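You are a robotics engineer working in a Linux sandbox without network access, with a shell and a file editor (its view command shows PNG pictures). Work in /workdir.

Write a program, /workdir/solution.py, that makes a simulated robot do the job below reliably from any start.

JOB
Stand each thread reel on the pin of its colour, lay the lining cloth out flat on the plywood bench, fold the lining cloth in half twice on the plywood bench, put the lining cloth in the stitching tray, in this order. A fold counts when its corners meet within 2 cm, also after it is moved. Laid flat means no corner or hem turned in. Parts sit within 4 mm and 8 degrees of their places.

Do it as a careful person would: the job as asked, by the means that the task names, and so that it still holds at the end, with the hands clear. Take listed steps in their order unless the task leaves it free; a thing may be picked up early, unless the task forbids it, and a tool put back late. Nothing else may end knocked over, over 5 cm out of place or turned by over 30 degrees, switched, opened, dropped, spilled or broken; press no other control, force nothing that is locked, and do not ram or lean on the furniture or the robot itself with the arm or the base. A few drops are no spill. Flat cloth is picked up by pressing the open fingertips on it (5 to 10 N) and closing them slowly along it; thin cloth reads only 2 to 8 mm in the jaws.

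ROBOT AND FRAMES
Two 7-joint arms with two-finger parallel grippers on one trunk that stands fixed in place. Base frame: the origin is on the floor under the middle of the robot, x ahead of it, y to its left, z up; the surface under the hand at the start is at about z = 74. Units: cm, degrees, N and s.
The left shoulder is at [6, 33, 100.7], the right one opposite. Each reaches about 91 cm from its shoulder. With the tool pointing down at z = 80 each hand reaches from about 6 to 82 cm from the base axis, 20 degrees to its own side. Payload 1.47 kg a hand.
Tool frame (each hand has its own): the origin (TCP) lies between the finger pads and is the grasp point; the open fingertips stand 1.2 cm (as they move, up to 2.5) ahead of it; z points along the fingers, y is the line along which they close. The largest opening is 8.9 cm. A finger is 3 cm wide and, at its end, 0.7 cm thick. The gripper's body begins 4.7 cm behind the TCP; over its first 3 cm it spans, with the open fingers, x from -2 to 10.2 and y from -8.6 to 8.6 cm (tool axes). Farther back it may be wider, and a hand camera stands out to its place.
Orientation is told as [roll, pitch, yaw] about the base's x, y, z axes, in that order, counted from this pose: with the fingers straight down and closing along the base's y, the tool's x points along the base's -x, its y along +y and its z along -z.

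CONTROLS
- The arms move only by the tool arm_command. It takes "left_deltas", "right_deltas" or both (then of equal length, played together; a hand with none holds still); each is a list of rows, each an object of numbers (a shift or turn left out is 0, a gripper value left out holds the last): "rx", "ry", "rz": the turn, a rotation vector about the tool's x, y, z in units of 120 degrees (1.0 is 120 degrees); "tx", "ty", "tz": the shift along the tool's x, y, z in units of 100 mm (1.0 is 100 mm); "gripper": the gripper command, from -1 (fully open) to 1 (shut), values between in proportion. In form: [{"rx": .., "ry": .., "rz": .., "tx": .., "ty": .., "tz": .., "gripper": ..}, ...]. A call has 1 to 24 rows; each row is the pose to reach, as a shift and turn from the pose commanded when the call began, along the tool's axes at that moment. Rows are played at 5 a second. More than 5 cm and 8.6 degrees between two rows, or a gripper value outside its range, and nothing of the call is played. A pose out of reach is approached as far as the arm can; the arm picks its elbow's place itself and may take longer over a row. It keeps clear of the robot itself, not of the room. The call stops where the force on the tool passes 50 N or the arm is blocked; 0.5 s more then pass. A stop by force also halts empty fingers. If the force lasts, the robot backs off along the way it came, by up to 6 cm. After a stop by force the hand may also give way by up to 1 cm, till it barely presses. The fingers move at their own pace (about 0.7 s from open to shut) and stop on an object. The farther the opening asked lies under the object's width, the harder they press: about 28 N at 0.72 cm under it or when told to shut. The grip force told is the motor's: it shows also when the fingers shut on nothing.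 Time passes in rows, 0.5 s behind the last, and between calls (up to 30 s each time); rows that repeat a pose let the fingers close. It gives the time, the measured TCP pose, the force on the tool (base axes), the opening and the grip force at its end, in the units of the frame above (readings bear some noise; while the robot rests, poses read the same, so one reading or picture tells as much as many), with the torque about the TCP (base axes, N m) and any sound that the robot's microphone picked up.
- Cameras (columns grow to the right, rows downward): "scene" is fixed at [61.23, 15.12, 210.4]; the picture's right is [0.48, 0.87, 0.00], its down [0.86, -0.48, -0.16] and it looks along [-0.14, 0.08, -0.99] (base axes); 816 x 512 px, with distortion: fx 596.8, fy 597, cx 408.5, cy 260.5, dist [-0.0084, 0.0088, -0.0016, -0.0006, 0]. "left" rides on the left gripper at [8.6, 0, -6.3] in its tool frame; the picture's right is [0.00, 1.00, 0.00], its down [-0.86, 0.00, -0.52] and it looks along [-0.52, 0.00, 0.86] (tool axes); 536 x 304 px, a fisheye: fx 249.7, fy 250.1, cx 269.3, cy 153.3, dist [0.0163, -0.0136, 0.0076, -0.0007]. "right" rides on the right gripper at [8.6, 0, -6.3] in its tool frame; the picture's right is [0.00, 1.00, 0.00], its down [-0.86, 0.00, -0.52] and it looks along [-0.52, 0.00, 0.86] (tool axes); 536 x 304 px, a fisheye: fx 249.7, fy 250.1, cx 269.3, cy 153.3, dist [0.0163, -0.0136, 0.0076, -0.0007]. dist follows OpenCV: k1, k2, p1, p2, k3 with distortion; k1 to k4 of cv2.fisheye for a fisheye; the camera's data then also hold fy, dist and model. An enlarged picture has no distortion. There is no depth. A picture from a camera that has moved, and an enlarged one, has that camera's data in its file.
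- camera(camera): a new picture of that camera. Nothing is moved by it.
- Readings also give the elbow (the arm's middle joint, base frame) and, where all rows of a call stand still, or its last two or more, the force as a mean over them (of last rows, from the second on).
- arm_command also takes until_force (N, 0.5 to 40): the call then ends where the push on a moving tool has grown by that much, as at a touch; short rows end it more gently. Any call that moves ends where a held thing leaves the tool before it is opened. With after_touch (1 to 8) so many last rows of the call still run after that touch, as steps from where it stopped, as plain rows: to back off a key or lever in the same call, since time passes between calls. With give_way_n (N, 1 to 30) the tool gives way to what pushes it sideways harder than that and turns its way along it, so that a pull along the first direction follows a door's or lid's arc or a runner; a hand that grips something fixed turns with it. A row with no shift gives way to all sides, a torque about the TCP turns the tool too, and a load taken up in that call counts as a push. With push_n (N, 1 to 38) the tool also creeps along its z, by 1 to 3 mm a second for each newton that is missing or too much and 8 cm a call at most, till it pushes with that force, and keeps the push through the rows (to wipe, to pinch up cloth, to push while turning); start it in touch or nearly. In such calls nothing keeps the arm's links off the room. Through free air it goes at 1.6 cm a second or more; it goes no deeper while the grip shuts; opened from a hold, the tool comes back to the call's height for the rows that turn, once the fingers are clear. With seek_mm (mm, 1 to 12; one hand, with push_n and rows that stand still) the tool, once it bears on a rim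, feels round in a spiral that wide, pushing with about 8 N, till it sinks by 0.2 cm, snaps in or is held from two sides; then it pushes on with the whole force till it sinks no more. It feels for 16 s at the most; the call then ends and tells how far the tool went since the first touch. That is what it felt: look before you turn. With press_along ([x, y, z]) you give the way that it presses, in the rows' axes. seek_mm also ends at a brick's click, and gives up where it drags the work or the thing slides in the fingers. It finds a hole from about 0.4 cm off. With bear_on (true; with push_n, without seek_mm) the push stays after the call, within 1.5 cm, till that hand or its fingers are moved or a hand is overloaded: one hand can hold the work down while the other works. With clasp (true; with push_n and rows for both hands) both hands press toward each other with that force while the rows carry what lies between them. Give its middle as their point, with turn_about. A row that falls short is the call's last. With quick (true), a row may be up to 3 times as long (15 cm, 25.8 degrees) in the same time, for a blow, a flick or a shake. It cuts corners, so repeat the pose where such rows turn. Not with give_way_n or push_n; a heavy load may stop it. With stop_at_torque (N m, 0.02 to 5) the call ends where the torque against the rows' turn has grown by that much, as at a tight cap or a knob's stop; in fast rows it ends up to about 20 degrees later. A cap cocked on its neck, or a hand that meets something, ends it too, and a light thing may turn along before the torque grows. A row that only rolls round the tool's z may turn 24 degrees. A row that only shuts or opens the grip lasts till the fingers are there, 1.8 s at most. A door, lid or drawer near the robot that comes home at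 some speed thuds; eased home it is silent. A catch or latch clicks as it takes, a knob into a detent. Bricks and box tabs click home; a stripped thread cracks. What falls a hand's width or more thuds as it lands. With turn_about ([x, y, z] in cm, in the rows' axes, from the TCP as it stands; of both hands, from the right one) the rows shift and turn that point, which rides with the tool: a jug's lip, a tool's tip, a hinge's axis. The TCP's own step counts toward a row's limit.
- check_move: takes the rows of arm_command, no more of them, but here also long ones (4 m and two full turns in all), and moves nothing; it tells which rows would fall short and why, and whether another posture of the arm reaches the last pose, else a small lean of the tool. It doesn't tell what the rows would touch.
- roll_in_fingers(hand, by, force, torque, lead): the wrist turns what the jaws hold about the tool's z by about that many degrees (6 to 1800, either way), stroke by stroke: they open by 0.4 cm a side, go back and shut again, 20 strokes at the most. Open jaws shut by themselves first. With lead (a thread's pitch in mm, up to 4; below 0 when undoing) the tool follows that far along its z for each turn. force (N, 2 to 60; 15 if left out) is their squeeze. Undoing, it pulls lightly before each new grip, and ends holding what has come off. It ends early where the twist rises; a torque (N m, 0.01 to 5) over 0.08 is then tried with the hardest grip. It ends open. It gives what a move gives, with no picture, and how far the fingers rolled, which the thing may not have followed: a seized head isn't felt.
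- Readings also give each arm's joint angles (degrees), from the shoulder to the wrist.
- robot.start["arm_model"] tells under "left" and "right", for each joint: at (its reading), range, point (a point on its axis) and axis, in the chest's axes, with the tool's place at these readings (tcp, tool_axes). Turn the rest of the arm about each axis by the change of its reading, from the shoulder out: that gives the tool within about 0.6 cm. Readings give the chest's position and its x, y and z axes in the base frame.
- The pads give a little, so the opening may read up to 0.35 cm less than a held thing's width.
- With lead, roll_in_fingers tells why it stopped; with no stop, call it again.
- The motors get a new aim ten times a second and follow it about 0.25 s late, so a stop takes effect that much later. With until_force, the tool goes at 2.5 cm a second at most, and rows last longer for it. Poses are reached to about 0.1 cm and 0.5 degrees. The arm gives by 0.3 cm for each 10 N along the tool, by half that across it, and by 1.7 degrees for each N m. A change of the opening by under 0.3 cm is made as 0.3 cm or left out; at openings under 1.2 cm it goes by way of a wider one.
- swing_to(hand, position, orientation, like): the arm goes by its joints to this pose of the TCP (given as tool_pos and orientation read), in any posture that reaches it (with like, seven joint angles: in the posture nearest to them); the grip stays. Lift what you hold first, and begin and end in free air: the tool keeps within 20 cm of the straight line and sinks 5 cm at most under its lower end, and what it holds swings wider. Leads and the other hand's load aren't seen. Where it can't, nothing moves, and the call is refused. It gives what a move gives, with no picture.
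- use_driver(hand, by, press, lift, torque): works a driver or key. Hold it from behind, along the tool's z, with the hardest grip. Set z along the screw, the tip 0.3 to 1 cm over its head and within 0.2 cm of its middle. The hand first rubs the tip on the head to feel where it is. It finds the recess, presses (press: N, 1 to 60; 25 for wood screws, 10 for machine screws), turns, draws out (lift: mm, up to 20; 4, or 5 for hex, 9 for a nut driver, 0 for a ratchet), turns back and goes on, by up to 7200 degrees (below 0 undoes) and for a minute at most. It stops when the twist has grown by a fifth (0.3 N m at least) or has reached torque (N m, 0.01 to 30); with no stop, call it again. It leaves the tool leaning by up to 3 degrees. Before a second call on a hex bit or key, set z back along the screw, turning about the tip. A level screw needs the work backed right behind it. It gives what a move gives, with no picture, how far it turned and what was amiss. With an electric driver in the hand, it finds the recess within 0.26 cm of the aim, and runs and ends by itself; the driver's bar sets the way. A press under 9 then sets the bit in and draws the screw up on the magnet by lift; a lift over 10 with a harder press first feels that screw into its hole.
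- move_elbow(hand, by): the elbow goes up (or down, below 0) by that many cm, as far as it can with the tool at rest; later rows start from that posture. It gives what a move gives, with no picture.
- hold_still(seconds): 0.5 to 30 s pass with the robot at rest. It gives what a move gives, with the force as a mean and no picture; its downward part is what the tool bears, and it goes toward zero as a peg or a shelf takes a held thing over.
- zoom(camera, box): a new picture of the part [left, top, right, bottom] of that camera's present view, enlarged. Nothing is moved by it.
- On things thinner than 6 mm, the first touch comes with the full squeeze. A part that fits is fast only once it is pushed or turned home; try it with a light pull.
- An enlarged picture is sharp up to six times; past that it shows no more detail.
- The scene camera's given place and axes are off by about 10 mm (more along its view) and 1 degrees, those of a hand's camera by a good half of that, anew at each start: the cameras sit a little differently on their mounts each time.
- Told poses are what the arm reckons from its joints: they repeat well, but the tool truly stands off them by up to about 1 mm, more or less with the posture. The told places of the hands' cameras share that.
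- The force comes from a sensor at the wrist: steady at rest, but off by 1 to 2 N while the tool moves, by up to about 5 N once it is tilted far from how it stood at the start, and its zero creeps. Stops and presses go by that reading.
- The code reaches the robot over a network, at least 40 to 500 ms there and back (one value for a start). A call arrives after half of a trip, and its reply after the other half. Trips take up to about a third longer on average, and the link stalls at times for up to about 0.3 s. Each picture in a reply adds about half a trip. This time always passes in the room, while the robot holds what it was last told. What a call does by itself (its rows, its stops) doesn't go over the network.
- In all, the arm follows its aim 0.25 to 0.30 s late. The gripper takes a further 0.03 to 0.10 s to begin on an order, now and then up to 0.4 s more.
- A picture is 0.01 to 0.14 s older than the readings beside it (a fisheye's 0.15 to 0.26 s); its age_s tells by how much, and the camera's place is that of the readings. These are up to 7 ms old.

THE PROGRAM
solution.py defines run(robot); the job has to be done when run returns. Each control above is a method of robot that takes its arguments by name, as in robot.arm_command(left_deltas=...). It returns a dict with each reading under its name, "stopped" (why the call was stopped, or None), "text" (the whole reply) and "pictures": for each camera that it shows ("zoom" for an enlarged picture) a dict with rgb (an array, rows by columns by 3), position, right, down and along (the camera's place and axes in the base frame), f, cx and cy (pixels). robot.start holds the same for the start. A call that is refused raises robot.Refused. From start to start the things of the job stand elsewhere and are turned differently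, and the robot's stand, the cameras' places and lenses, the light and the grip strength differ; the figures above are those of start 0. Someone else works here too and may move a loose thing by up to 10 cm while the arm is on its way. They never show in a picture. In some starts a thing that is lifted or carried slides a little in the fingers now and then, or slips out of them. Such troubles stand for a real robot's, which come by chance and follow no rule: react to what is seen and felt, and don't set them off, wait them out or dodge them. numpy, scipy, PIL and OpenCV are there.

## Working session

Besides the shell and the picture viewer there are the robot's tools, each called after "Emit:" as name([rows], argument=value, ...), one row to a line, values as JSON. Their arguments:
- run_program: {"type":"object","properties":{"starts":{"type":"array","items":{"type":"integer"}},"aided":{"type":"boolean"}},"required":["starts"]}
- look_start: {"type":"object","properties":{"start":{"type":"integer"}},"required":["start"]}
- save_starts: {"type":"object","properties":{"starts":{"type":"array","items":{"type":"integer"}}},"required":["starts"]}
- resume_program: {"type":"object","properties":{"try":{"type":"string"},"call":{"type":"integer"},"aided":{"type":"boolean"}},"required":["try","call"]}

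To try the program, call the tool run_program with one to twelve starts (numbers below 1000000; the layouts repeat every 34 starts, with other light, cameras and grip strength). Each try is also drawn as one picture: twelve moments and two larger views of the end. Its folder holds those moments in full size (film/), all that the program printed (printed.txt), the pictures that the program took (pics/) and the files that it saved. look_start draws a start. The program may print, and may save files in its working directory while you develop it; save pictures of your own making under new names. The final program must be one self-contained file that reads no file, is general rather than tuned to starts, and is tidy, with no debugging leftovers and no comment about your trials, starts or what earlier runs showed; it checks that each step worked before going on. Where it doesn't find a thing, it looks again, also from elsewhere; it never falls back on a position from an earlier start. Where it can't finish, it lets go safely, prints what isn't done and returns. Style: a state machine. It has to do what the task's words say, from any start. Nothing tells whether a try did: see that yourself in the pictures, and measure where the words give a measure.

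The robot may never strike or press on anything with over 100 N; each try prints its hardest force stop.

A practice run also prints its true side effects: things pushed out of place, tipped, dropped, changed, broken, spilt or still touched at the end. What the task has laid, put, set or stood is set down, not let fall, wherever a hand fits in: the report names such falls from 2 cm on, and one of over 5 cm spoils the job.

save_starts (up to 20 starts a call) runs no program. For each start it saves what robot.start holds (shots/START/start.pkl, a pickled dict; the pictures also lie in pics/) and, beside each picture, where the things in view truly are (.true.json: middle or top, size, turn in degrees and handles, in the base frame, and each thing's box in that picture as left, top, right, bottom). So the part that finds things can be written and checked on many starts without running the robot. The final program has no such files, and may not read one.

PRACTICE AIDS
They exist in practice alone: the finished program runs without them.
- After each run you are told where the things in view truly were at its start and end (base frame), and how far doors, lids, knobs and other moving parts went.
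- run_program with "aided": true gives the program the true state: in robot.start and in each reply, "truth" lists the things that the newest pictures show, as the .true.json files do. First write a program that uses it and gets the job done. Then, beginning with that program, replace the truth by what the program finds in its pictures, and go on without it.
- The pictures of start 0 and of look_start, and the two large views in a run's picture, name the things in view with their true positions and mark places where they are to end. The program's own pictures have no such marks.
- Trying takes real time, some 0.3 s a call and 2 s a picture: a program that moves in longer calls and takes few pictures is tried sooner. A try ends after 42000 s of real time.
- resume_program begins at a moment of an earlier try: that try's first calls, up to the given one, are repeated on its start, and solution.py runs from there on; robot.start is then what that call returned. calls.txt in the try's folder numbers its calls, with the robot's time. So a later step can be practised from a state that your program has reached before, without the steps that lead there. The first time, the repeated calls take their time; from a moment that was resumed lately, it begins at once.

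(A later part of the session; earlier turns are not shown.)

```bash
cd /workdir; cat src/e_outline.py src/f_world.py
```

```text
# ---------------------------------------------------------------- seeing the cloth

def cloth_share(seen):
    """From 0 beside the red cloth to 1 on it; a half on its edge."""
    return np.nan_to_num(np.clip(seen[..., 1] / 0.84, 0, 1) * (seen[..., 2] < 0.17 + 0.25 * seen[..., 1]))


def largest_patch(mask):
    labels, count = ndimage.label(ndimage.binary_opening(mask, iterations=2))
    if not count:
        return labels > 0
    patch = labels == 1 + np.bincount(labels.ravel())[1:].argmax()
    return ndimage.binary_fill_holes(ndimage.binary_dilation(patch, iterations=3, mask=mask))


def fit_line(points):
    """A point of the line through points, its way from first to last, and how far they stray from it."""
    middle = points.mean(0)
    _, spread, axes = np.linalg.svd(points - middle, full_matrices=False)
    return middle, axes[0] * np.sign(axes[0] @ (points[-1] - points[0]) + 1e-9), spread[1] / math.sqrt(len(points))


def crossing(a, a_way, b, b_way):
    return a + a_way * ((b - a) @ across(b_way)) / (a_way @ across(b_way) + 1e-9)


@dataclass
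class Tip:
    """A point of the cloth's outline that juts out. ways: along the outline, ahead and back.
    quality: from 0 to 1, how much it looks like a free corner of the cloth."""
    index: int
    point: np.ndarray
    ways: tuple
    quality: float


class Outline:
    """The cloth as a view shows it in the plan. rim: points around it, anticlockwise, STEP apart."""

    STEP = 0.25

    def __init__(self, view, low, high, z=BENCH_Z + CLOTH_THICKNESS):
        self.grid = Grid(low, high, 0.125)
        seen = cv2.GaussianBlur(np.nan_to_num(view.tones_at(self.grid.points(z))), (0, 0), 0.8)
        self.mask = largest_patch(cloth_share(seen) > 0.5)
        self.area = self.mask.sum() * self.grid.cell ** 2
        if self.area < 60.0:
            raise Setback("the lining cloth is not to be seen")
        contours, _ = cv2.findContours(self.mask.astype(np.uint8), cv2.RETR_EXTERNAL, cv2.CHAIN_APPROX_NONE)
        rim = ndimage.gaussian_filter1d(self.grid.place(max(contours, key=len)[:, 0, ::-1]), 1.0, axis=0, mode="wrap")
        run = np.concatenate([[0.0], np.cumsum(length(np.diff(rim, axis=0)))])
        self.rim = np.column_stack([np.interp(np.arange(0.0, run[-1], self.STEP), run, line) for line in rim.T])
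        self.depth = ndimage.distance_transform_edt(self.mask) * self.grid.cell
        lightness = seen[..., 0]
        self.creases = np.abs(cv2.GaussianBlur(lightness, (0, 0), 1.0) - cv2.GaussianBlur(lightness, (0, 0), 3.0))

    def stretch(self, index, start, end):
        """The rim's points between two distances along it from a point."""
        steps = np.linspace(start, end, round(abs(end - start) / self.STEP) + 1) / self.STEP
        return self.rim[(index + np.round(steps).astype(int)) % len(self.rim)]

    @cached_property
    def tips(self):
        ahead, back = unit(np.roll(self.rim, -8, 0) - self.rim), unit(self.rim - np.roll(self.rim, 8, 0))
        turn = np.degrees(np.arctan2((across(back.T).T * ahead).sum(1), (back * ahead).sum(1)))
        return [self.tip(k) for k in np.flatnonzero((turn > 30) & (turn == ndimage.maximum_filter1d(turn, 21, mode="wrap")))]

    def tip(self, index):
        (a, ahead, a_stray), (b, back, b_stray) = (fit_line(self.stretch(index, 0.75 * s, 5.0 * s)) for s in (1, -1))
        point = self.rim[index]
        angle = (bearing(back) - bearing(ahead)) % 360
        blunt = length(crossing(a, ahead, b, back) - point)
        inside = point + Grid((0.0, 0.0), (6.0, 6.0), 0.25).points(0.0)[..., :2] @ np.array([ahead, back])
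        inside = inside[self.grid.read(self.depth, inside) > 0.9]
        creased = np.mean(self.grid.read(self.creases, inside) > 0.02) if len(inside) else 1.0
        quality = (np.interp(angle, (15, 50, 78, 100, 125, 160), (0.5, 0.8, 1.0, 1.0, 0.3, 0.1))
                   * np.interp(blunt, (0.4, 1.2), (1.0, 0.5))
                   * np.interp(a_stray + b_stray, (0.08, 0.3), (1.0, 0.6))
                   * np.interp(creased, (0.02, 0.3), (1.0, 0.6)))
        return Tip(index, point, (ahead, back), float(quality))

    def worth(self, a, b):
        """How likely it is that the cloth falls open when it hangs from two tips: most of all if
        a whole edge runs from the one to the other."""
        apart = length(a.point - b.point)
        run = self.STEP * min((a.index - b.index) % len(self.rim), (b.index - a.index) % len(self.rim))
        whole = max(np.interp(run - side, (-9.0, -1.0, 1.0, 5.0), (0.0, 1.0, 1.0, 0.0)) * weight
                    for side, weight in zip(CLOTH_SIDES, (1.0, 0.85)))
        straight = np.interp(apart / run, (0.82, 0.95, 0.99), (0.0, 0.8, 1.0))
        return (a.quality + b.quality + min(a.quality, b.quality)) * (0.4 + whole * straight) * min(apart / 32.0, 1.0)

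    @cached_property
    def corners(self):
        """Those of the four-sided figure that fits the rim, anticlockwise."""
        corners = cv2.boxPoints(cv2.minAreaRect(self.rim.astype(np.float32))).astype(float)
        for tolerance in (3.0, 1.0):
            sides = []
            for a, b in zip(corners, np.roll(corners, -1, 0)):
                along, off = Frame(a, bearing(b - a)).local(self.rim).T
                near = (np.abs(off) < tolerance) & (along > tolerance) & (along < length(b - a) - tolerance)
                sides.append(fit_line(self.rim[near])[:2] if near.sum() > 20 else (a, unit(b - a)))
            corners = np.array([crossing(*sides[k - 1], *sides[k]) for k in range(4)])
        return corners

    def whole_corners(self):
        """Where the corners of a nearly flat cloth would be if none of it were turned in, each
        with the ways of its edges. What is missing is put on the more creased side."""
        box = cv2.boxPoints(cv2.minAreaRect(self.rim.astype(np.float32))).astype(float)
        frame = Frame(box.mean(0), bearing(box[1] - box[0]))
        half = np.abs(frame.local(box[0]))
        cells = np.argwhere((self.creases > 0.02) & (self.depth > 0.9))
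        creases = frame.local(self.grid.place(cells))
        ends = np.array([[(creases[:, k] * sign > half[k] - 7.0).sum() + 20.0 for k in (0, 1)] for sign in (-1, 1)]) ** 2
        sizes = min((np.array(CLOTH_SIDES)[::k] for k in (1, -1)),
                    key=lambda sizes: 10 * np.maximum(2 * half - sizes - 1.5, 0).sum() + np.abs(sizes - 2 * half) @ (1 - ends.sum(0) / ends.sum()))
        missing = np.maximum(sizes - 2 * half, 0.0) * ends / ends.sum(0)
        (a, b), (c, d) = -half - missing[0], half + missing[1]
        whole = frame.place([(a, b), (c, b), (c, d), (a, d)])
        if np.abs(np.sort(self.sides) - np.repeat(CLOTH_SIDES, 2)).max() < 0.8:
            whole = self.corners
        return [(whole[k], unit(whole[k - 3] - whole[k]), unit(whole[k - 1] - whole[k])) for k in range(4)]

    @property
    def sides(self):
        return length(np.roll(self.corners, -1, 0) - self.corners)

    @property
    def unevenness(self):
        """How far the rim and its four-sided figure are apart at the most."""
        figure = self.corners.astype(np.float32)
        return max(max(abs(cv2.pointPolygonTest(figure, tuple(point), True)) for point in self.rim[::2]),
                   length(self.rim[:, None] - self.corners).min(0).max())


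def find_corner(view, corner, ways, lengths, z):
    """Where a corner of the cloth truly is, by its two edges: they leave it by ways and show for
    lengths. An edge that isn't seen leaves the corner as it is."""
    offsets = np.linspace(-3.0, 3.0, 121)
    found = np.array(corner, float)
    for along, inward, reach in zip(ways, ways[::-1], lengths):
        points = at(found + np.linspace(0.8, reach, 12)[:, None, None] * along + offsets[:, None] * inward, z)
        seen = view.tones_at(points)
        on_cloth = ndimage.uniform_filter1d(cloth_share(seen), 3) > 0.5
        unseen = ndimage.maximum_filter1d(view.hidden(points) | np.isnan(seen[..., 0]), 7)
        edges = [offsets[k] for k, out in zip(on_cloth.argmax(1), unseen) if k > 0 and not out[k]]
        if len(edges) >= 4:
            found += np.median(edges) * inward
    return found


# ---------------------------------------------------------------- the workplace

HAND_CAMERA, HAND_CAMERA_AIM = np.array([8.6, 0.0, -6.3]), unit([-0.42, 0.0, 0.91])
TRAVEL_Z = 91.0


class Workplace:
    """What is known of the bench and the things on it, and the ways to look at them."""

    def __init__(self, body):
        self.body = body
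        pictures = body.robot.start["pictures"]
        self.cameras = {name: Camera(name, pictures[name]) for name in ("scene", *HANDS)}
        self.first_views = [self.view(name, pictures[name]) for name in self.cameras]
        self.corner = find_bench(self.first_views)
        self.doubt = 2.0
        self.tray = self.board = None
        self.standing, self.seated, self.heap = {}, set(), []
        self.parkings = {}

    @property
    def bounds(self):
        return self.corner, self.corner + [BENCH_DEPTH, BENCH_WIDTH]

    def pin(self, colour):
        return self.tray.place(PINS[COLOURS.index(colour)])

    def seat(self, colour):
        """Where the top of a reel is on its pin."""
        return at(self.pin(colour), SEATED_TOP_Z)

    def reel_tops(self, but=None):
        tops = {**self.standing, **{colour: self.seat(colour) for colour in self.seated}}
        return [top for colour, top in tops.items() if colour != but]

    def ground(self, xy):
        """The height of what a reel stands on at a place."""
        if (np.abs(self.tray.local(xy)) < TRAY_HALF).all():
            return DISC_Z if self.tray.local(xy)[1] > PIN_ROW - 3.4 else TRAY_FLOOR_Z
        on_board = self.board and (np.abs(self.board.local(xy)) < BOARD_HALF).all()
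        return BENCH_Z + BOARD_THICKNESS if on_board else BENCH_Z

    def furniture(self):
        """The walls along the bench's left and far edges, the shelf on struts over its far right
        corner, the robot's own stand and all that is behind it."""
        (_, right), (far, left) = self.bounds
        return [block((50.0, left + 50.3), (200.0, 50.0), rounding=self.doubt),
                block((far + 50.0, 0.0), (50.0, 200.0), rounding=self.doubt),
                block((far, right), (28.5, 35.0), 130.0, 113.5, rounding=self.doubt),
                *[block((far, right + aside), (out, 1.0), 130.0, low, rounding=self.doubt)
                  for aside in (3.2, 31.7) for out, low in ((8.0, 103.0), (15.0, 107.0), (22.0, 110.5))],
                block((4.0, 0.0), (11.5, 48.0), BENCH_Z + 1.0),
                block((-5.0, 0.0), rounding=3.0),
                block((-67.0, 0.0), (50.0, 200.0))]

    def blocks(self, but=None):
        """All that the hands must keep off, but for one reel."""
        blocks = self.furniture() + self.heap
        blocks += [block(top, top=top[2], rounding=REEL_RADIUS) for top in self.reel_tops(but)]
        blocks += [block(pin, top=PIN_TOP_Z, rounding=0.3) for pin in self.tray.place(PINS)] + self.board_blocks()
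        x, y = np.subtract(TRAY_HALF, 0.5)
        for middle, half in (((x, 0), (0, y)), ((-x, 0), (0, y)), ((0, -y), (x, 0)), ((0, y), (x, 0))):
            blocks.append(block(self.tray.place(middle), half, TRAY_RIM_Z, yaw=self.tray.yaw, rounding=0.5))
        return blocks + [block(self.pin("white"), (x, 3.4), DISC_Z, yaw=self.tray.yaw)]

    def board_blocks(self):
        board = self.board
        return [block(board.centre, BOARD_HALF, BENCH_Z + BOARD_THICKNESS, yaw=board.yaw)] if board else []

    def in_tray(self, points):
        return (np.abs(self.tray.local(points) - TRAY_BAY) < np.add(TRAY_BAY_HALF, 0.5)).all()

    def overall(self, height=86.0):
        """The furniture, and a layer over the whole bench that covers whatever may be on it."""
        return self.furniture() + [block(np.mean(self.bounds, 0), (BENCH_DEPTH / 2, BENCH_WIDTH / 2), height)]

    def go(self, route):
        self.body.travel(route, self.overall())

    def view(self, name, picture):
        body = self.body
        arms = [body.arm[h].balls(body.joints(h)[None], body.opening(h)) for h in HANDS]
        return View(self.cameras[name], picture, [ball for middles, radii in arms for ball in zip(middles[0], radii)])

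    def look(self, name):
        return self.view(name, self.body.call("camera", camera=name)["pictures"][name])

    def look_closer(self, points):
        """An enlarged picture of the scene that covers some points."""
        whole = self.first_views[0]
        pixels = whole.pixels(points, anywhere=True).reshape(-1, 2)
        low = np.clip(pixels.min(0), 0, whole.size - 60)
        box = [int(v) for v in (*low, *np.clip(pixels.max(0), low + 60, whole.size))]
        return self.view("scene", self.body.call("zoom", camera="scene", box=box)["pictures"]["zoom"])

    def nearer_hand(self, point):
        return min(HANDS, key=lambda hand: length(point[:2] - self.body.arm[hand].shoulder[:2]))

    def look_at(self, hand, target, turn=0.0, tilt=25.0, distance=28.0):
        """Points a hand's camera at a target, as nearly from the asked side as the arm can."""
        outward = self.body.arm[hand].outward(target)
        options = []
        for t, lean, far in itertools.product(range(-100, 101, 20), (0, 12, 25, 40, 55), (0, 5, 12)):
            pose = Pose.tilted(target, outward + t, lean)
            pose = pose.shifted(-pose.axes @ (HAND_CAMERA + (distance + far) * HAND_CAMERA_AIM))
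            behind = max(0.0, self.corner[0] - pose.pos[0])
            options.append((abs(t - turn) + abs(lean - tilt) + 4 * far + 10 * behind, [pose]))
        self.go(self.body.best_route(hand, options, MAX_OPENING, self.overall()))
        return self.look(hand)

    def parking(self, hand):
        """A place on a hand's own side, out of the other's way and the scene camera's view."""
        if (hand, self.doubt) not in self.parkings:
            arm, options = self.body.arm[hand], []
            for facing, reach, z in itertools.product(range(-20, 61, 10), (25, 30, 36), (95, 101)):
                pos = at(arm.shoulder[:2] + reach * way(SIDE[hand] * facing), z)
                options.append((2 * abs(reach - 30) - z / 3 - facing, [Pose.tilted(pos, SIDE[hand] * (facing - 15))]))
            lane = Grid(self.corner + [2.0, 20.0], self.corner + [50.0, 97.0], 1.5).points(BENCH_Z)

            def price(route):
                middles, radii = arm.balls(route.postures, PINCH_OPENING)
                view = View(self.cameras["scene"], self.first_views[0].picture, zip(middles[0], radii))
                return route.price + 3 * view.hidden(lane).sum()

            routes = self.body.routes(hand, options, MAX_OPENING, self.overall())
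            self.parkings[hand, self.doubt] = min(routes, key=lambda route: (route.room < 0, price(route)))
        return self.parkings[hand, self.doubt]

    def park(self, hand):
        route = self.parking(hand)
        if length(self.body.pose(hand).pos - route.keys[0].pos) > 1.0:
            self.go(route)

    def loose_tops(self, view, reach=200.0):
        """The reel tops over the bench in a view but for those at the pins, which a pin on a pale disc may feign."""
        low, high = np.clip(view.position[:2] + [[-reach], [reach]], *self.bounds)
        pins = self.tray.place(PINS)
        return [(top, colour) for top, colour in find_reel_tops(view, low - 1.0, high + 1.0)
                if length(pins - view.slid(top, DISC_Z)[:2]).min() > DISC_RADIUS
                and length(pins - view.slid(top, SEATED_TOP_Z)[:2]).min() > REEL_RADIUS]

    def calibrate(self, views):
        """Adjusts the cameras and the places of tray and reels till all their lines of sight meet."""
        tops = [(view, top, colour) for view in views for top, colour in self.loose_tops(view)]
        named = [(top, colour) for view, top, colour in tops if colour and length(top - view.position) < 70.0]
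        reels = {colour: np.median([top for top, c in named if c == colour], 0) for _, colour in named}
        sightings = []
        for view in views:
            tray = find_tray(view, self.tray.centre - 30.0, self.tray.centre + 30.0)
            seen = {COLOURS.index(colour): disc for colour, disc in (find_discs(view, tray) if tray else {}).items()}
            for k, guess in enumerate(reels.values(), len(PINS)):
                near = min((top for v, top, _ in tops if v is view), key=lambda t: length(t - guess), default=guess + 9)
                if length(near - guess) < (4.5 if view.camera.name == "scene" else 3.0):
                    seen[k] = near
            if seen:
                sightings.append((view, list(seen), view.pixels(list(seen.values()), anywhere=True)))
        doubts = np.concatenate([camera.doubt for camera in self.cameras.values()])

        def misses(unknowns, heights, height_doubt, tolerance):
            errors, tray, places = np.split(unknowns, [len(doubts), len(doubts) + 3])
            for camera, error in zip(self.cameras.values(), errors.reshape(3, -1)):
                camera.error = error
            self.tray, self.standing = Frame(tray[:2], tray[2]), dict(zip(reels, places.reshape(-1, 3)))
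            marks = np.vstack([at(self.tray.place(PINS), DISC_Z), places.reshape(-1, 3)])
            off = np.vstack([view.pixels(marks[seen], anywhere=True) - pixels for view, seen, pixels in sightings]) / 0.5
            off /= np.sqrt(1 + length(off) / tolerance + (length(off) / (3 * tolerance)) ** 2)[:, None]
            return np.concatenate([errors / doubts, (places[2::3] - heights) / height_doubt, off.ravel()])

        unknowns = np.concatenate([0 * doubts, self.tray.centre, [self.tray.yaw], *reels.values()])
        for height_doubt, tolerance in ((0.5, 20.0), (0.03, 3.0)):
            heights = np.array([self.ground(self.standing.get(c, reels[c])) + REEL_HEIGHT for c in reels])
            unknowns = least_squares(misses, unknowns, args=(heights, height_doubt, tolerance), max_nfev=10).x
            misses(unknowns, heights, height_doubt, tolerance)
            self.board = find_board([v for v in views if v.camera.name != "right"], *self.bounds, self.tray)
        self.corner, self.doubt = find_bench(self.first_views + views[-1:]), 0.0

    def fit_tray(self, middles):
        """Moves the tray so that its pins are under the middles of their colours."""
        if middles:
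            own = np.array([PINS[COLOURS.index(colour)] for colour in middles])
            seen = np.array(list(middles.values()))[:, :2]
            yaw = bearing((own[:, 0] - own[:, 0].mean()) @ seen) if len(middles) > 2 else self.tray.yaw
            self.tray = Frame(seen.mean(0) - Frame(np.zeros(2), yaw).place(own.mean(0)), yaw)

    def note_tray(self, view):
        """Brings the tray's place up to date. Returns the free discs and the seated tops that show."""
        def marks(tray):
            tops = find_seated(view, tray)
            discs = {c: middle for c, middle in find_discs(view, tray).items() if c not in self.seated | set(tops)}
            return len(discs) + len(tops), tray, discs, tops

        found = marks(self.tray)
        if found[0] < 3:
            middle = self.pin("white")
            rough = find_tray(view, middle - 28.0, middle + 28.0, self.seated, self.tray.yaw + np.arange(-60, 61, 2))
            found = max(found, marks(rough or self.tray), key=lambda option: option[0])
        _, self.tray, discs, tops = found
        self.fit_tray({**discs, **tops})
        return discs, tops

    def note_reels(self, view):
        """Brings the places of the standing reels in a hand's view up to date. Returns their colours."""
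        seen = set()
        for top, colour in self.loose_tops(view, 26.0):
            z = self.ground(top) + REEL_HEIGHT
            if gaps(at(top, BENCH_Z), self.heap) > 2.0 or top[2] < z + 0.7:
                top = view.slid(top, z)
            lost = set(COLOURS) - self.seated - set(self.standing)
            known = [c for c, old in self.standing.items() if length((top - old)[:2]) < 2.4]
            if known and colour not in lost:
                colour = known[0]
            elif len(lost) == 1 and not colour:
                colour, = lost
            if colour and colour not in self.seated | seen:
                self.standing = {c: old for c, old in self.standing.items() if c not in known} | {colour: top}
                seen.add(colour)
        return seen

    def note_heap(self, view):
        """Covers the cloth with blocks that grow higher toward its middle."""
        grid = Grid(*self.bounds, 0.5)
        inside = ndimage.distance_transform_edt(largest_patch(cloth_share(view.tones_at(grid.points(76.0))) > 0.5))
        cells = np.argwhere(inside[::7, ::7] > 1) * 7
        self.heap = [block(grid.place(cell), top=min(83.0, 77.5 + 0.6 * inside[tuple(cell)]), rounding=2.0)
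                     for cell in cells]

    def cloth_outline(self):
        for hand in HANDS:
            self.park(hand)
        grid = Grid(self.bounds[0] - 4.0, self.bounds[1], 0.5)
        points = grid.points(BENCH_Z)
        scene = self.look("scene")
        self.note_tray(scene)
        points = points[largest_patch(cloth_share(scene.tones_at(points)) > 0.5)]
        if not len(points):
            raise Setback("the lining cloth is not to be seen")
        view = self.look_closer(points[::5, None] + at(4.0 * spokes(8), 0.0))
        return Outline(view, points.min(0) - 4.0, points.max(0) + 4.0, self.ground(points.mean(0)) + CLOTH_THICKNESS)
```

```bash
cd /workdir; awk '/states: the cloth/,/# Folding it/' runs/011_start10/solution.py | grep -v '^\s*$' | awk '/def places_to_lay/{s=1} /def lift_routes/{s=0} /def look_at_cloth/{s=1} /def pinch\(/{s=0} !s' | cut -c1-170 | head -190
```

```text
# ---------------------------------------------------------------- states: the cloth
PINCH_OPENING, PINCH_DEPTH, PINCH_FORCE = 5.5, 4.0, 7.0
LETTING_OPENING, LETTING_Z = 4.5, BENCH_Z + 1.1
ARM_GIVE = 0.03  # cm for each newton
LAYER = 0.1  # cm of pressed cloth
P = dict(opening=(3.5, 5.0), force=(7.0, 7.0), lean=(20.0, 20.0), drag=(3.0, 3.0), inset=(2.0, 2.0), gap=0.25,
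         depth=3.0, ridge=False, aside=0.0, push=False)
@dataclass(frozen=True)
class Pinch:
    """A hold on the cloth. At an edge one finger presses on the spot and the other sweeps the edge
    toward it; at a ridge both press on the cloth and gather it from either side."""
    spot: np.ndarray
    sweep: np.ndarray
    opening: float = PINCH_OPENING
    layers: int = 1
    ridge: bool = False
    force: float = PINCH_FORCE
    @staticmethod
    def at_corner(corner, along, inward, skew=0.0):
        return Pinch(corner + (2.0 + skew / 40) * along + PINCH_DEPTH * inward, way(skew) @ [inward, along])
    def pose(self, turn, opening, z):
        if self.ridge:
            return turn.touching(at(self.spot, z + LAYER * (self.layers - 1)), opening)
        tip = math.degrees(math.asin(LAYER * (self.layers - 1) / (opening + 1.4)))
        return turn.leaning(tip * self.sweep).touching(at(self.spot - opening / 2 * self.sweep, z), opening)
class ClothStates:
    """The states that lay the cloth out, fold it and put it in the tray."""
    def begin_cloth(self):
        self.place.heap = []
        self.fallback = self.recover_cloth
        return self.look_at_cloth
    def pinch(self, grips):
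        """Presses the fingers on the cloth, shuts them along the bench and lifts a little.
        grips: for each hand a pinch and the turn of the tool. Notes the hands that hold the cloth."""
        body = self.body
        def poses(z):
            return {hand: pinch.pose(turn, pinch.opening, z) for hand, (pinch, turn) in grips.items()}
        free = {hand: body.force(hand)[2] for hand in grips}
        body.move({**poses(BENCH_Z + 1.5), "open": {hand: grips[hand][0].opening for hand in grips}, "speed": 10.0},
                  {**poses(BENCH_Z), "speed": 3.0})
        tracks = {}
        for hand, (pinch, turn) in grips.items():
            z = BENCH_Z + ARM_GIVE * np.clip(body.force(hand)[2] - free[hand] - pinch.force, -10.0, 10.0 * pinch.ridge)
            openings = [pinch.opening, *np.linspace(pinch.opening, 0.0, 11), 0.0, 0.0]
            tracks[hand] = [(pinch.pose(turn, opening, z + 0.2 * (opening < 0.3)), opening) for opening in openings]
            tracks[hand] += [(turn.touching(at(pinch.spot, BENCH_Z + 2.0)).blend(tracks[hand][-1][0], t), 0.0)
                             for t in (0.67, 0.33, 0.0)]
        self.holding = sorted({*self.holding, *grips})
        body.check(body.play(tracks))
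        self.holding = [hand for hand in self.holding if body.opening(hand) > 0.05]
    # Laying it out.
    def lift_routes(self, tips):
        """Routes on which hands take tips of the cloth and hold it up between them, ready to be stretched."""
        points = {hand: tip.point for hand, tip in tips.items()}
        middle = self.cloth.rim.mean(0)
        chords = {hand: points.get(OTHER[hand], middle) - points[hand] for hand in tips}
        width = np.clip(length(chords["left"]) - 5.0, 17.0, 30.0) if len(tips) == 2 else 0.0
        hang = self.places_to_lay(CLOTH_SIDES[0])[0].place([26.0, 0.0])
        options = {}
        for hand, tip in tips.items():
            toward = 1 if (tip.ways[0] - tip.ways[1]) @ chords[hand] > 0 else -1
            along = tip.ways[toward < 0]
            swing = wrap(-90 * SIDE[hand] - bearing(chords[hand])) + wrap(bearing(chords[hand]) - bearing(along))
            end = hang + [0.0, SIDE[hand] * width / 2]
            turned = width / 2 * unit(unit(-chords[hand]) + [0.0, SIDE[hand]])
            midway = (np.mean(list(points.values()), 0) + hang) / 2 + turned
            def onward(pinch, turn, arm=self.body.arm[hand], swing=swing * (width > 0), midway=midway, end=end):
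                for lean in (0.0, 25.0):
                    yield lean / 5, [turn.touching(at(pinch.spot, BENCH_Z + 9.0)),
                                     arm.reaching(at(midway, 102.0), turn.heading + swing / 2, lean * way(arm.outward(midway))),
                                     arm.reaching(at(end, 122.0), turn.heading + swing, lean * way(arm.outward(end)))]
            pinches = [Pinch.at_corner(tip.point, along, toward * across(along), skew) for skew in (0.0, 40.0)]
            options[hand] = self.pinch_options(hand, pinches, -along, onward)
        return self.cloth_routes(options)
    def lift_choices(self):
        """Yields lists of ways to take the cloth, the best first: by two tips, or else by one."""
        cloth = self.cloth
        pairs = [pair for pair in itertools.combinations(cloth.tips, 2) if length(pair[0].point - pair[1].point) > 17]
        pairs.sort(key=lambda pair: -cloth.worth(*pair))
        stuck = self.tries["stuck"] % 3
        for pair in pairs[stuck:8] if stuck < 2 or cloth.area > 0.85 * np.prod(CLOTH_SIDES) else []:
            yield [dict(zip(HANDS, pair)), dict(zip(HANDS, pair[::-1]))]
        for tip in sorted(cloth.tips, key=lambda tip: -tip.quality):
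            yield [{hand: tip} for hand in HANDS]
    def lift_cloth(self):
        """Takes the cloth by what look like the ends of an edge, holds it up and stretches it."""
        body = self.body
        plans = (list(filter(None, map(self.lift_routes, ways))) for ways in self.lift_choices())
        routes = min(next(filter(None, plans), [[]]), key=total_price)
        if not routes:
            raise Setback("no hand can take the lining cloth")
        self.approach(routes)
        self.pinch({route.hand: route.note for route in routes})
        missed = {r.hand: (replace(r.note[0], spot=r.note[0].spot + 2.0 * r.note[0].sweep), r.note[1])
                  for r in routes if r.hand not in self.holding}
        if missed:
            self.pinch(missed)
        if len(self.holding) < len(routes):
            raise Setback("the lining cloth is not in the fingers")
        body.move(*[{route.hand: route.keys[k] for route in routes} for k in (2, 3, 4)])
        if len(routes) == 2:
            spare = (np.hypot(*CLOTH_SIDES) - 6.0 - length(routes[0].keys[4].tips - routes[1].keys[4].tips)) / 2
            body.attempt({r.hand: r.keys[4].shifted([0.0, SIDE[r.hand] * spare]) for r in routes}, speed=2.5,
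                         until_force=2.5)
        return self.lay_cloth
    def lay_routes(self, frame, width):
        options = {}
        for hand in self.holding:
            arm, here = self.body.arm[hand], self.body.pose(hand)
            spot, back = frame.place([PINCH_DEPTH, SIDE[hand] * width / 2]), frame.axes[0]
            heading = here.heading + wrap(2 * (frame.yaw + 90 - here.heading)) / 2
            options[hand] = []
            for (run, height), lean in itertools.product(((54, 49), (49, 45), (44, 42), (38, 42)), (15, 0, -12, -25)):
                keys = [here, arm.reaching(at(spot + run * back, BENCH_Z + height), heading),
                        arm.reaching(at(spot + 5.0 * back, BENCH_Z + 3.0), heading, lean * back)]
                options[hand].append((run, abs(lean - 15), keys + self.letting_go(hand, spot, heading, lean * back, -back)))
        for run in (54, 49, 44, 38):
            routes = self.cloth_routes({hand: [o[1:] for o in options[hand] if o[0] == run] for hand in options}, onward=True)
            if routes:
                return routes
        return []
    def lay_cloth(self):
        """Lowers the hanging cloth while drawing it toward the robot, so that it trails out on the bench."""
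        body = self.body
        self.holding = [hand for hand in self.holding if body.opening(hand) > 0.05]
        if not self.holding:
            return self.look_at_cloth
        for hand in set(HANDS) - set(self.holding):
            self.place.park(hand)
        width = length(body.pose("left").tips - body.pose("right").tips) - 0.8 if len(self.holding) == 2 else 0.0
        frames = self.places_to_lay(np.clip(width + 4.0, *CLOTH_SIDES))
        widths = sorted({min(width, side - 3.0) for side in CLOTH_SIDES}, reverse=True)
        routes = next(filter(None, (self.lay_routes(frame, width) for width in widths for frame in frames)), None)
        if not routes:
            raise Setback("there is no way to lay the lining cloth down")
        out, low, down = ({route.hand: route.keys[k] for route in routes} for k in (1, 2, 3))
        body.move({**out, "wait": 0.4}, low, {**down, "speed": 10.0})
        self.let_cloth_go({route.hand: route.keys for route in routes})
        return self.look_at_cloth
    def smooth_cloth(self):
        """Strokes the corners out, close over the bench, so that none of them stands up."""
        body, corners = self.body, self.cloth.corners
        self.smoothed = True
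        for k in np.argsort(corners[:, 1]):
            out = unit(unit(corners[k] - corners[k - 1]) + unit(corners[k] - corners[k - 3]))
            plans = []
            for hand in HANDS:
                arm, options = body.arm[hand], []
                for side, lean in itertools.product((90, -90), (0, -15, -30)):
                    heading = arm.unwound(Pose(at(corners[k], BENCH_Z), bearing(out) + side)).heading
                    end = arm.reaching(at(corners[k], BENCH_Z + P["gap"]), heading, lean * way(arm.outward(corners[k])))
                    start = end.shifted(-7.0 * out)
                    options.append((length(end.lean), [start.at_height(TRAVEL_Z), start, end, end.shifted(-3 * out).at_height(TRAVEL_Z)]))
                plans += self.cloth_routes({hand: options})
            if plans:
                route = min(plans, key=lambda route: route.price)
                hand, (_, start, end, clear) = route.hand, route.keys
                self.place.park(OTHER[hand])
                self.place.go(route)
                body.move({hand: start.raised(1.5), "open": {hand: 0.0}}, {hand: start, "speed": 4.0},
                          {hand: end, "speed": 6.0}, {hand: end.raised(3.0)}, {hand: clear})
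        return self.look_at_cloth
    # Folding it.
```

```bash
cd /workdir; awk '/LOOK #83/,/LOOK #134/' runs/014_start9/log.txt | grep -v "swing\|camera\|zoom\|STATE look" | cut -c1-240 | sed 's/real [0-9]* cpu [0-9]*//' | head -70
```

```text
  LOOK #83 area 1589 sides [36.93 42.73 36.91 42.84] uneven 0.9 folds 0 way None stuck 0 (0.99, [[29.5, 29.0, 74.7], [65.4, 28.1, 74.1], [65.3, -14.3, 74.6], [28.2, -14.0, 74.1]])
STATE fold_cloth
  #87 [237.4s ] arm_c  L [63.95  6.84 83.41] h-1 l[-0. -0.] w4.49 F[ 0.2  0.3 -0.2] R [31.03  7.66 83.33] h178 l[ 0. -0.] w4.49 F[-0.1  0.3  0.2]
      C 29.5,29.0,74.7 65.4,28.1,74.1 65.3,-14.3,74.6 28.2,-14.0,74.1 0.99 75.2
  #88 [239.6s ] arm_c  L [63.93  6.91 76.5 ] h-2 l[-0. -0.] w4.51 F[0.2 0.2 3.1] R [31.02  7.79 76.49] h179 l[-0. -0.] w4.51 F[-0.9  0.1  3.4]
      C 29.5,29.0,74.7 65.4,28.1,74.1 65.3,-14.3,74.6 28.2,-14.0,74.1 0.99 75.2
  #89 [250.3s ] arm_c  L [63.98  6.98 76.62] h-1 l[0. 0.] w0.2 F[0.2 0.1 4.3] R [31.06  7.75 76.59] h179 l[0. 0.] w0.2 F[0.4 0.1 3.8]
      C 29.5,27.4,74.6 66.3,26.4,74.6 65.5,-12.3,74.1 28.3,-11.8,74.1 0.9 75.9
  PINCH right spot [30.98  7.72] in -91 layers 1 ridge True open 4.5 F 8.0 h179 lean [-0.  0.] -> w 0.2
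  PINCH left spot [63.89  6.97] in -91 layers 1 ridge True open 4.5 F 8.0 h-1 lean [ 0. -0.] -> w 0.2
  #90 [255.5s ] arm_c  L [60.62 -7.67 98.8 ] h-1 l[10. -7.] w0.2 F[-0.1  0.2 -0.2] R [28.06 -7.38 98.65] h179 l[-0.  0.] w0.2 F[ 0.1  0.1 -0.3]
      C 26.3,-6.5,76.3 62.8,-7.9,76.8 63.4,-8.6,77.2 26.2,-7.2,76.1 0.08 98.4
  #91 [259.7s ] arm_c  L [61.65 15.31 76.96] h-1 l[-0.  0.] w0.2 F[0.2 0.1 0.2] R [28.81 16.06 76.82] h179 l[-0. -0.] w0.2 F[-0.3 -0.5  0.5]
      C 26.2,-3.8,74.1 63.1,-4.4,74.1 63.3,-4.2,74.8 26.0,-4.0,74.1 0.49 76.2
  #92 [262.0s ] arm_c  L [61.59 16.34 90.95] h-1 l[ 0. -0.] w3.52 F[-0.1 -0.1 -0.3] R [28.8  16.99 90.96] h179 l[ 0. -0.] w3.52 F[ 0.1 -0.4 -0.1]
      C 26.2,-3.8,74.1 63.1,-4.4,74.1 63.3,-4.2,74.8 26.0,-4.0,74.1 0.51 75.2
PARAM {'opening': (5.0, 5.0), 'force': (8.0, 14.0), 'lean': (0.0, 0.0), 'drag': (0.0, 1.5), 'inset': (2.0, 2.0), 'depth': 3.5, 'even': True, 'lift': (6.3, 4.8), 'heap': (5.2, 4.6), 'laydrag': 2.0, 'letforce': 2.0, 'spread': 2.0, 'carryforce
  LOOK #97 area 810 sides [37.28 21.55 37.28 21.53] uneven 0.7 folds 1 way [-0.02 -1.  ] stuck 0 (0.51, [[26.2, -3.8, 74.1], [63.1, -4.4, 74.1], [63.3, -4.2, 74.8], [26.0, -4.0, 74.1]])
STATE fold_cloth
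  #100 [284.2s ] arm_c  L [45.06 15.66 83.53] h90 l[-0. -7.] w4.99 F[-0.1  0.2  0.1] R [45.03 -2.24 83.35] h-90 l[-0.  0.] w4.99 F[-0.1  0.2  0.1]
      C 26.2,-3.8,74.1 63.1,-4.4,74.1 63.3,-4.2,74.8 26.0,-4.0,74.1 0.51 75.2
  #101 [286.5s ] arm_c  L [45.06 15.64 76.57] h90 l[ 0. -7.] w4.99 F[0.2 0.1 1.3] R [45.05 -2.07 76.49] h-90 l[-0. -0.] w4.99 F[-0.6  0.2  2.7]
      C 26.2,-3.8,74.1 63.1,-4.4,74.1 63.3,-4.2,74.8 26.0,-4.0,74.1 0.51 75.2
  #102 [292.3s ] arm_c  L [45.06 15.67 76.75] h90 l[ 0. -7.] w0.48 F[0.7 0.1 0.4] R [45.04 -2.06 76.66] h-90 l[0. 0.] w0.2 F[0.4 1.4 3.1]
      C 27.3,-3.3,74.1 62.2,-4.0,74.1 61.3,-4.1,75.2 28.3,-3.9,74.1 0.47 76.5
  PINCH right spot [45.   -2.17] in 180 layers 2 ridge True open 5.0 F 14.0 h-90 lean [-0. -0.] -> w 0.2
  PINCH left spot [45.04 15.38] in 180 layers 2 ridge True open 5.0 F 14.0 h90 lean [-0. -7.] -> w 0.48
  SPREAD right spot [45.   -2.17] in 180 open 5.0 F 4.0 h-90 lean [-0. -0.]
  SPREAD left spot [45.04 15.38] in 180 open 5.0 F 4.0 h90 lean [-0. -7.]
  #103 [294.1s ] arm_c  L [45.03 15.59 76.76] h90 l[-0. -7.] w0.48 F[ 0.2 -1.   1.7] R [44.97 -2.27 76.66] h-90 l[-0. -0.] w0.2 F[-1.6  0.6  5.6]
      C 27.2,-3.2,74.1 62.2,-3.9,74.1 61.4,-4.0,75.2 28.1,-3.8,74.1 0.46 76.4
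  #104 [299.1s ] arm_c  L [45.07 15.64 91.35] h90 l[-0. -7.] w4.99 F[0.3 0.1 0. ] R [44.89 -2.26 91.1 ] h-90 l[0. 0.] w4.99 F[-0.1  0.4 -0.1]
      C 26.3,-3.6,74.1 63.2,-3.8,74.1 62.6,-3.8,75.0 27.3,-4.2,74.1 0.5 75.6
PARAM {'opening': (4.5, 7.0), 'force': (8.0, 10.0), 'lean': (0.0, 0.0), 'drag': (1.5, 0.0), 'inset': (2.0, 2.0), 'depth': 2.5, 'even': False, 'lift': (5.2, 4.6), 'heap': (4.0, 5.5), 'laydrag': 2.0, 'letforce': 4.0, 'spread': 5.0, 'carryforc
  LOOK #108 area 791 sides [36.98 21.55 36.07 21.45] uneven 1.0 folds 1 way [-0.02 -1.  ] stuck 0 (0.5, [[26.3, -3.6, 74.1], [63.2, -3.8, 74.1], [62.6, -3.8, 75.0], [27.3, -4.2, 74.1]])
STATE fold_cloth
  #111 [325.7s ] arm_c  L [44.84 15.61 83.1 ] h91 l[ 0. -7.] w7.0 F[0.5 0.  0.1] R [45.13 -2.08 82.99] h-89 l[-0.  0.] w7.0 F[-0.1  0.2 -0.1]
      C 26.3,-3.6,74.1 63.2,-3.8,74.1 62.6,-3.8,75.0 27.3,-4.2,74.1 0.5 75.6
  #112 [327.9s ] arm_c  L [44.91 15.57 76.14] h91 l[ 0. -7.] w7.0 F[0.  0.2 1.5] R [45.24 -2.15 76.07] h-89 l[ 0. -0.] w7.04 F[-0.9 -0.3  3.2]
      C 26.3,-3.6,74.1 63.2,-3.8,74.1 62.6,-3.8,75.0 27.2,-4.2,74.1 0.5 75.2
  #113 [333.4s ] arm_c  L [44.8  15.69 76.79] h91 l[ 0. -7.] w0.29 F[-0.1 -1.3  2.4] R [45.25 -1.9  76.72] h-89 l[-0.  0.] w1.43 F[-1.6  1.7  5.2]
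      C 28.8,-3.2,74.1 61.2,-3.1,74.1 60.6,-2.9,75.0 29.3,-3.4,74.1 0.43 77.0
  #114 [337.4s ] arm_c  R [45.2  -2.24 76.69] h-89 l[ 0. -0.] w1.36 F[-0.7  1.   5.6]
      C 28.7,-2.9,74.1 61.2,-2.8,74.1 60.3,-3.0,75.2 29.2,-3.1,74.1 0.43 76.9
  #115 [346.5s ] arm_c  R [45.46 -2.11 76.75] h-89 l[0. 0.] w1.43 F[0.5 0.  7.8]
      C 28.7,-2.8,74.1 61.3,-2.6,74.1 60.4,-2.7,75.1 29.1,-3.0,74.1 0.43 77.0
  PINCH right spot [45.2  -2.11] in -179 layers 2 ridge True open 7.0 F 10.0 h-89 lean [ 0. -0.] -> w 1.43
  PINCH left spot [44.87 15.38] in -179 layers 2 ridge True open 7.0 F 10.0 h91 lean [ 0. -7.] -> w 0.29
  #116 [350.3s ] arm_c  L [33.84 16.3  96.32] h91 l[-0. -7.] w0.29 F[ 0.   0.1 -0.3] R [33.89 -1.44 95.84] h-89 l[-0. -0.] w1.43 F[-0.3 -0.2 -0.2]
      C 32.5,11.4,74.1 38.3,5.6,74.1 36.1,-1.9,78.3 32.3,-0.2,75.9 0.1 96.1
  #117 [354.2s ] arm_c  L [52.63 16.75 77.88] h91 l[ 0. -7.] w0.29 F[-0.5  0.7  4.9] R [52.74 -1.12 77.4 ] h-89 l[-0. -0.] w1.43 F[-0.6  0.4  0.2]
      C 34.0,8.5,74.1 41.9,5.4,74.5 43.0,-2.3,75.5 35.6,-0.1,74.1 0.24 77.8
  #118 [357.4s ] arm_c  L [53.33 16.62 90.69] h91 l[ 0. -7.] w3.48 F[ 0.   0.1 -0.1] R [53.87 -1.1  90.99] h-89 l[0. 0.] w3.52 F[-0.2 -0.1 -0.2]
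      C 33.8,8.2,74.1 41.9,5.5,74.6 42.2,-2.4,74.1 35.2,0.1,74.1 0.26 77.8
PARAM {'opening': (4.5, 7.0), 'force': (8.0, 10.0), 'lean': (30.0, 30.0), 'drag': (1.5, 1.5), 'inset': (2.0, 2.0), 'depth': 3.5, 'even': False, 'lift': (5.2, 4.6), 'heap': (5.2, 4.6), 'laydrag': 2.0, 'letforce': 2.0, 'spread': 2.0, 'carryfo
  LOOK #122 area 398 sides [20.01 21.58 17.21 20.94] uneven 2.1 folds 2 way [-1.   -0.02] stuck 0 (0.26, [[33.8, 8.2, 74.1], [41.9, 5.5, 74.6], [42.2, -2.4, 74.1], [35.2, 0.1, 74.1]])
STATE carry_cloth
  #125 [377.5s ] arm_c  R [53.91  7.64 83.39] h-90 l[-3. -0.] w5.04 F[-0.3  0.2 -0.4]
      C 33.8,8.2,74.1 41.9,5.5,74.6 42.2,-2.4,74.1 35.2,0.1,74.1 0.26 77.8
  #126 [380.5s ] arm_c  R [53.87  7.53 76.45] h-90 l[-3.  0.] w5.04 F[-0.2  0.1  1.4]
      C 33.8,8.2,74.1 42.0,5.5,74.5 42.3,-2.5,74.1 35.4,0.1,74.1 0.25 78.0
  #127 [384.3s ] arm_c  R [51.88  7.5  76.69] h-90 l[-12.  -0.] w0.33 F[ 1.  -0.1  2.7]
      C 33.9,8.0,74.1 42.3,5.5,74.3 42.1,-2.7,74.1 35.8,-0.3,74.1 0.23 79.1
  PINCH right spot [51.3   7.54] in -180 layers 4 ridge False open 5.0 F 8.0 h-90 lean [ 0. -0.] -> w 0.33
  #128 [390.1s ] arm_c  R [ 46.03 -27.76 102.33] h-78 l[-0.  0.] w0.29 F[-0.2 -0.1 -0.7]
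      C 41.4,-23.5,78.9 42.4,-24.4,79.8 44.9,-31.9,86.9 45.2,-33.8,83.6 0.1 103.9
  #129 [393.3s ] arm_c  R [ 46.73 -38.54  93.33] h-74 l[-0.  0.] w0.29 F[-0.3 -0.2 -0.5]
      C 42.2,-35.7,76.0 43.3,-32.8,74.7 46.5,-42.9,77.8 47.7,-44.0,74.8 0.1 94.8
  #130 [396.9s ] arm_c  R [ 64.58 -33.38  77.93] h-74 l[-0.  0.] w0.29 F[ 0.  -0.4  0.5]
      C 45.8,-30.3,74.7 47.6,-29.2,74.7 55.1,-40.4,75.5 53.5,-39.5,74.7 0.21 79.8
```

```bash
cd /workdir; awk '/LOOK #130/,/#189/' runs/014_start16/log.txt | grep -v "camera\|zoom\|STATE look\|PARAM" | cut -c1-200 | sed 's/real [0-9]* cpu [0-9]*//; s/ F\[[^]]*\]//g' | awk 'NR<22 || NR>68' | head -64
```

```text
  LOOK #130 area 1340 sides [31.76 42.24 30.47 43.22] uneven 2.0 folds None way None stuck 2 (0.82, [[35.0, 31.7, 74.1], [61.2, 32.5, 74.1], [58.6, -10.7, 74.1], [30.5, -10.0, 74.3]])
STATE lift_cloth
  #131 [319.7s ] swing  L [57.21 30.25 90.96] h90 l[-0. -0.] w6.11 dq 108 off 1.1
  #132 [320.7s ] arm_c  L [57.26 30.3  83.33] h90 l[0. 0.] w4.83
      C 35.0,31.7,74.1 61.2,32.5,74.1 58.6,-10.7,74.1 30.5,-10.0,74.3 0.82 77.0
  #133 [322.8s ] arm_c  L [57.22 30.3  76.41] h90 l[ 0. -0.] w4.83
      C 35.0,31.7,74.1 61.3,32.4,74.1 58.6,-10.7,74.1 30.5,-10.0,74.3 0.82 77.0
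  #134 [326.8s ] arm_c  L [54.88 30.28 76.57] h90 l[0. 0.] w0.19
      C 35.0,31.7,74.1 56.8,32.3,74.1 59.5,-10.2,74.1 30.5,-10.0,74.3 0.78 76.7
  PINCH left spot [54.8  30.29] in -180 layers 1 ridge False open 4.8 F 8.0 h90 lean [-0.  0.] -> w 0.19
  #135 [330.2s ] arm_c  L [ 53.62  11.92 124.52] h90 l[11. -5.] w0.19
      C 58.4,11.7,90.5 55.3,13.5,120.5 56.8,5.6,85.7 47.6,7.8,74.1 0.13 123.8
STATE lay_cloth
  #136 [336.1s ] arm_c  L [38.35 11.6  79.93] h90 l[0. 0.] w0.19
      C 66.3,9.0,76.8 40.1,13.6,76.7 70.7,6.7,74.3 62.5,14.5,74.1 0.28 79.2
  SPREAD left spot [34.3 11.5] in 0 open 6.3 F 2.0 h90 lean [0. 0.]
  #137 [337.7s ] arm_c  L [34.35 11.43 76.69] h90 l[-0. -0.] w0.19
      C 63.2,8.1,77.9 36.2,13.5,74.1 68.9,7.3,74.2 62.9,13.9,74.0 0.32 79.6
  #138 [341.2s ] arm_c  L [31.07 11.49 90.81] h90 l[-0.  0.] w6.24
      C 63.2,8.1,78.0 36.0,13.8,75.5 68.9,7.3,74.2 62.9,13.9,74.0 0.33 79.5
  #139 [345.5s ] swing  L [34.27 43.26 95.04] h5 l[ 0. -0.] w6.24 dq 141 off 0.2
  #166 [405.8s ] arm_c  L [ 53.78  26.29 124.42] h-90 l[ 6. -0.] w0.32 R [ 53.53  -3.91 124.17] h-90 l[15.  9.] w0.24
      C 54.3,29.4,98.8 54.0,26.5,123.2 56.0,-4.3,115.2 55.7,-4.3,97.4 0.14 125.9
  #167 [407.9s ] arm_c {'until_force': 2.5} L [ 53.74  29.   124.41] h-90 l[ 6. -0.] w0.32 R [ 53.42  -6.52 124.38] h-90 l[15.  9.] w0.24
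        stopped in row 8 (left hand): the force on the tool changed by as much as was asked; the commanded pose now lies on the row's line, as far along as the tool got
      C 56.8,31.0,98.9 53.9,29.2,123.2 54.4,-6.3,115.4 54.3,-5.4,97.2 0.13 125.9
STATE lay_cloth
  #168 [413.4s ] arm_c  L [36.75 28.55 79.98] h-90 l[-15.  -0.] w0.32 R [35.98 -5.56 79.92] h-90 l[-0. -0.] w0.24
      C 57.6,32.0,74.1 36.5,28.8,78.7 41.2,-7.5,74.2 57.7,-7.4,74.8 0.57 81.4
  SPREAD right spot [32.   -5.65] in 0 open 7.0 F 4.0 h-90 lean [0. 0.]
  SPREAD left spot [32.   28.65] in 0 open 7.0 F 4.0 h-90 lean [-15.  -0.]
  #169 [415.0s ] arm_c  L [32.62 28.65 76.61] h-90 l[-15.   0.] w0.32 R [32.25 -5.41 77.27] h-90 l[1. 0.] w0.24
      C 57.7,31.8,74.2 32.4,28.9,75.3 37.8,-7.4,74.3 54.9,-9.3,75.0 0.65 78.1
  #170 [416.1s ] arm_c  L [32.53 28.61 76.62] h-90 l[-15.   0.] w2.03 R [31.86 -5.5  76.73] h-90 l[-0. -0.] w1.95
        stopped in row 3 (right hand): the force on the tool passed its limit at 57 N (the readings are from after the stop); the commanded pose is now the measured one
      C 57.8,31.8,74.2 32.8,28.5,75.2 38.4,-7.6,74.3 54.9,-9.3,75.0 0.66 78.0
SETBACK stopped in row 3 (right hand): the force on the tool passed its limit at 57 N (the readings are from after the stop); the commanded pose is now the measured one
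STATE recover_cloth
  #171 [418.1s ] arm_c  L [32.52 28.66 90.92] h-90 l[-15.   0.] w2.0
      C 57.8,31.8,74.2 33.5,30.7,77.2 37.8,-7.7,74.2 54.9,-9.2,75.0 0.66 78.1
  #172 [419.9s ] arm_c  R [31.91 -5.59 90.89] h-90 l[0. 0.] w0.67
      C 57.2,27.4,74.2 28.5,27.8,76.5 34.7,-8.5,83.5 46.5,-13.2,75.0 0.61 90.0
  #173 [421.9s ] swing  L [34.17 43.27 95.02] h5 l[-0. -0.] w2.0 dq 65 off 0.3
  #174 [425.8s ] swing  R [ 21.   -58.99 101.02] h-45 l[-0.  0.] w0.72 dq 150 off 1.7
  LOOK #176 area 407 sides [10.42 44.4  17.37 35.74] uneven 5.1 folds None way None stuck 0 (0.26, [[31.5, -26.6, 74.1], [15.3, -48.5, 62.2], [24.8, -60.7, 93.7], [23.7, -64.0, 75.5]])
STATE lift_cloth
  #177 [429.7s ] swing  L [51.08 10.69 98.17] h-39 l[ 3. 10.] w2.0 dq 44 off 4.0
  #178 [432.1s ] swing  L [ 30.99 -29.2   90.96] h-70 l[-0.  0.] w2.0 dq 45 off 1.7
  #179 [434.2s ] swing  R [ 26.76 -55.46  90.99] h-92 l[-0. -7.] w0.67 dq 65 off 0.1
  #180 [436.0s ] arm_c  L [ 30.83 -29.3   83.21] h-70 l[-0. -0.] w5.52 R [ 26.72 -55.39  83.39] h-92 l[-0. -7.] w5.47
      C 20.9,-55.9,5.0 27.1,-23.2,1.6 11.9,-58.1,0.1 36.3,-54.8,1.2 0.33 6.3
  #181 [437.8s ] arm_c  L [ 30.98 -29.24  76.18] h-70 l[-0. -0.] w5.52 R [ 26.81 -55.54  76.39] h-92 l[-0. -7.] w5.47
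      C 20.9,-56.0,4.9 27.1,-23.2,1.6 11.9,-58.1,0.1 36.3,-54.8,1.2 0.33 6.2
  #182 [441.4s ] arm_c  L [ 28.24 -30.22  76.54] h-70 l[0. 0.] w0.0 R [ 24.03 -55.4   76.67] h-92 l[-0. -7.] w0.0
      C 20.9,-56.0,4.9 27.1,-23.2,1.6 11.9,-58.1,0.1 36.3,-54.8,1.2 0.33 6.2
  PINCH right spot [ 24.01 -55.67] in 178 layers 1 ridge False open 5.5 F 8.0 h-92 lean [-0. -7.] -> w 0.0
  PINCH left spot [ 28.32 -30.19] in -160 layers 1 ridge False open 5.5 F 8.0 h-70 lean [ 0. -0.] -> w 0.0
  #183 [442.9s ] arm_c  L [ 29.1  -29.95  76.19] h-70 l[0. 0.] w5.52 R [ 24.78 -55.41  76.35] h-92 l[-0. -7.] w5.52
      C 20.9,-56.0,4.9 27.1,-23.2,1.6 11.9,-58.1,0.1 36.3,-54.8,1.2 0.33 6.2
  #184 [446.4s ] arm_c  L [ 26.37 -30.8   76.49] h-70 l[-0. -0.] w0.0 R [ 22.04 -55.33  76.64] h-92 l[-0. -7.] w0.0
      C 20.9,-56.0,4.9 27.1,-23.2,1.6 11.9,-58.1,0.1 36.3,-54.8,1.2 0.33 6.2
  PINCH right spot [ 22.01 -55.61] in 178 layers 1 ridge False open 5.5 F 8.0 h-92 lean [-0. -7.] -> w 0.0
  PINCH left spot [ 26.44 -30.87] in -160 layers 1 ridge False open 5.5 F 8.0 h-70 lean [ 0. -0.] -> w 0.0
SETBACK the lining cloth is not in the fingers
```

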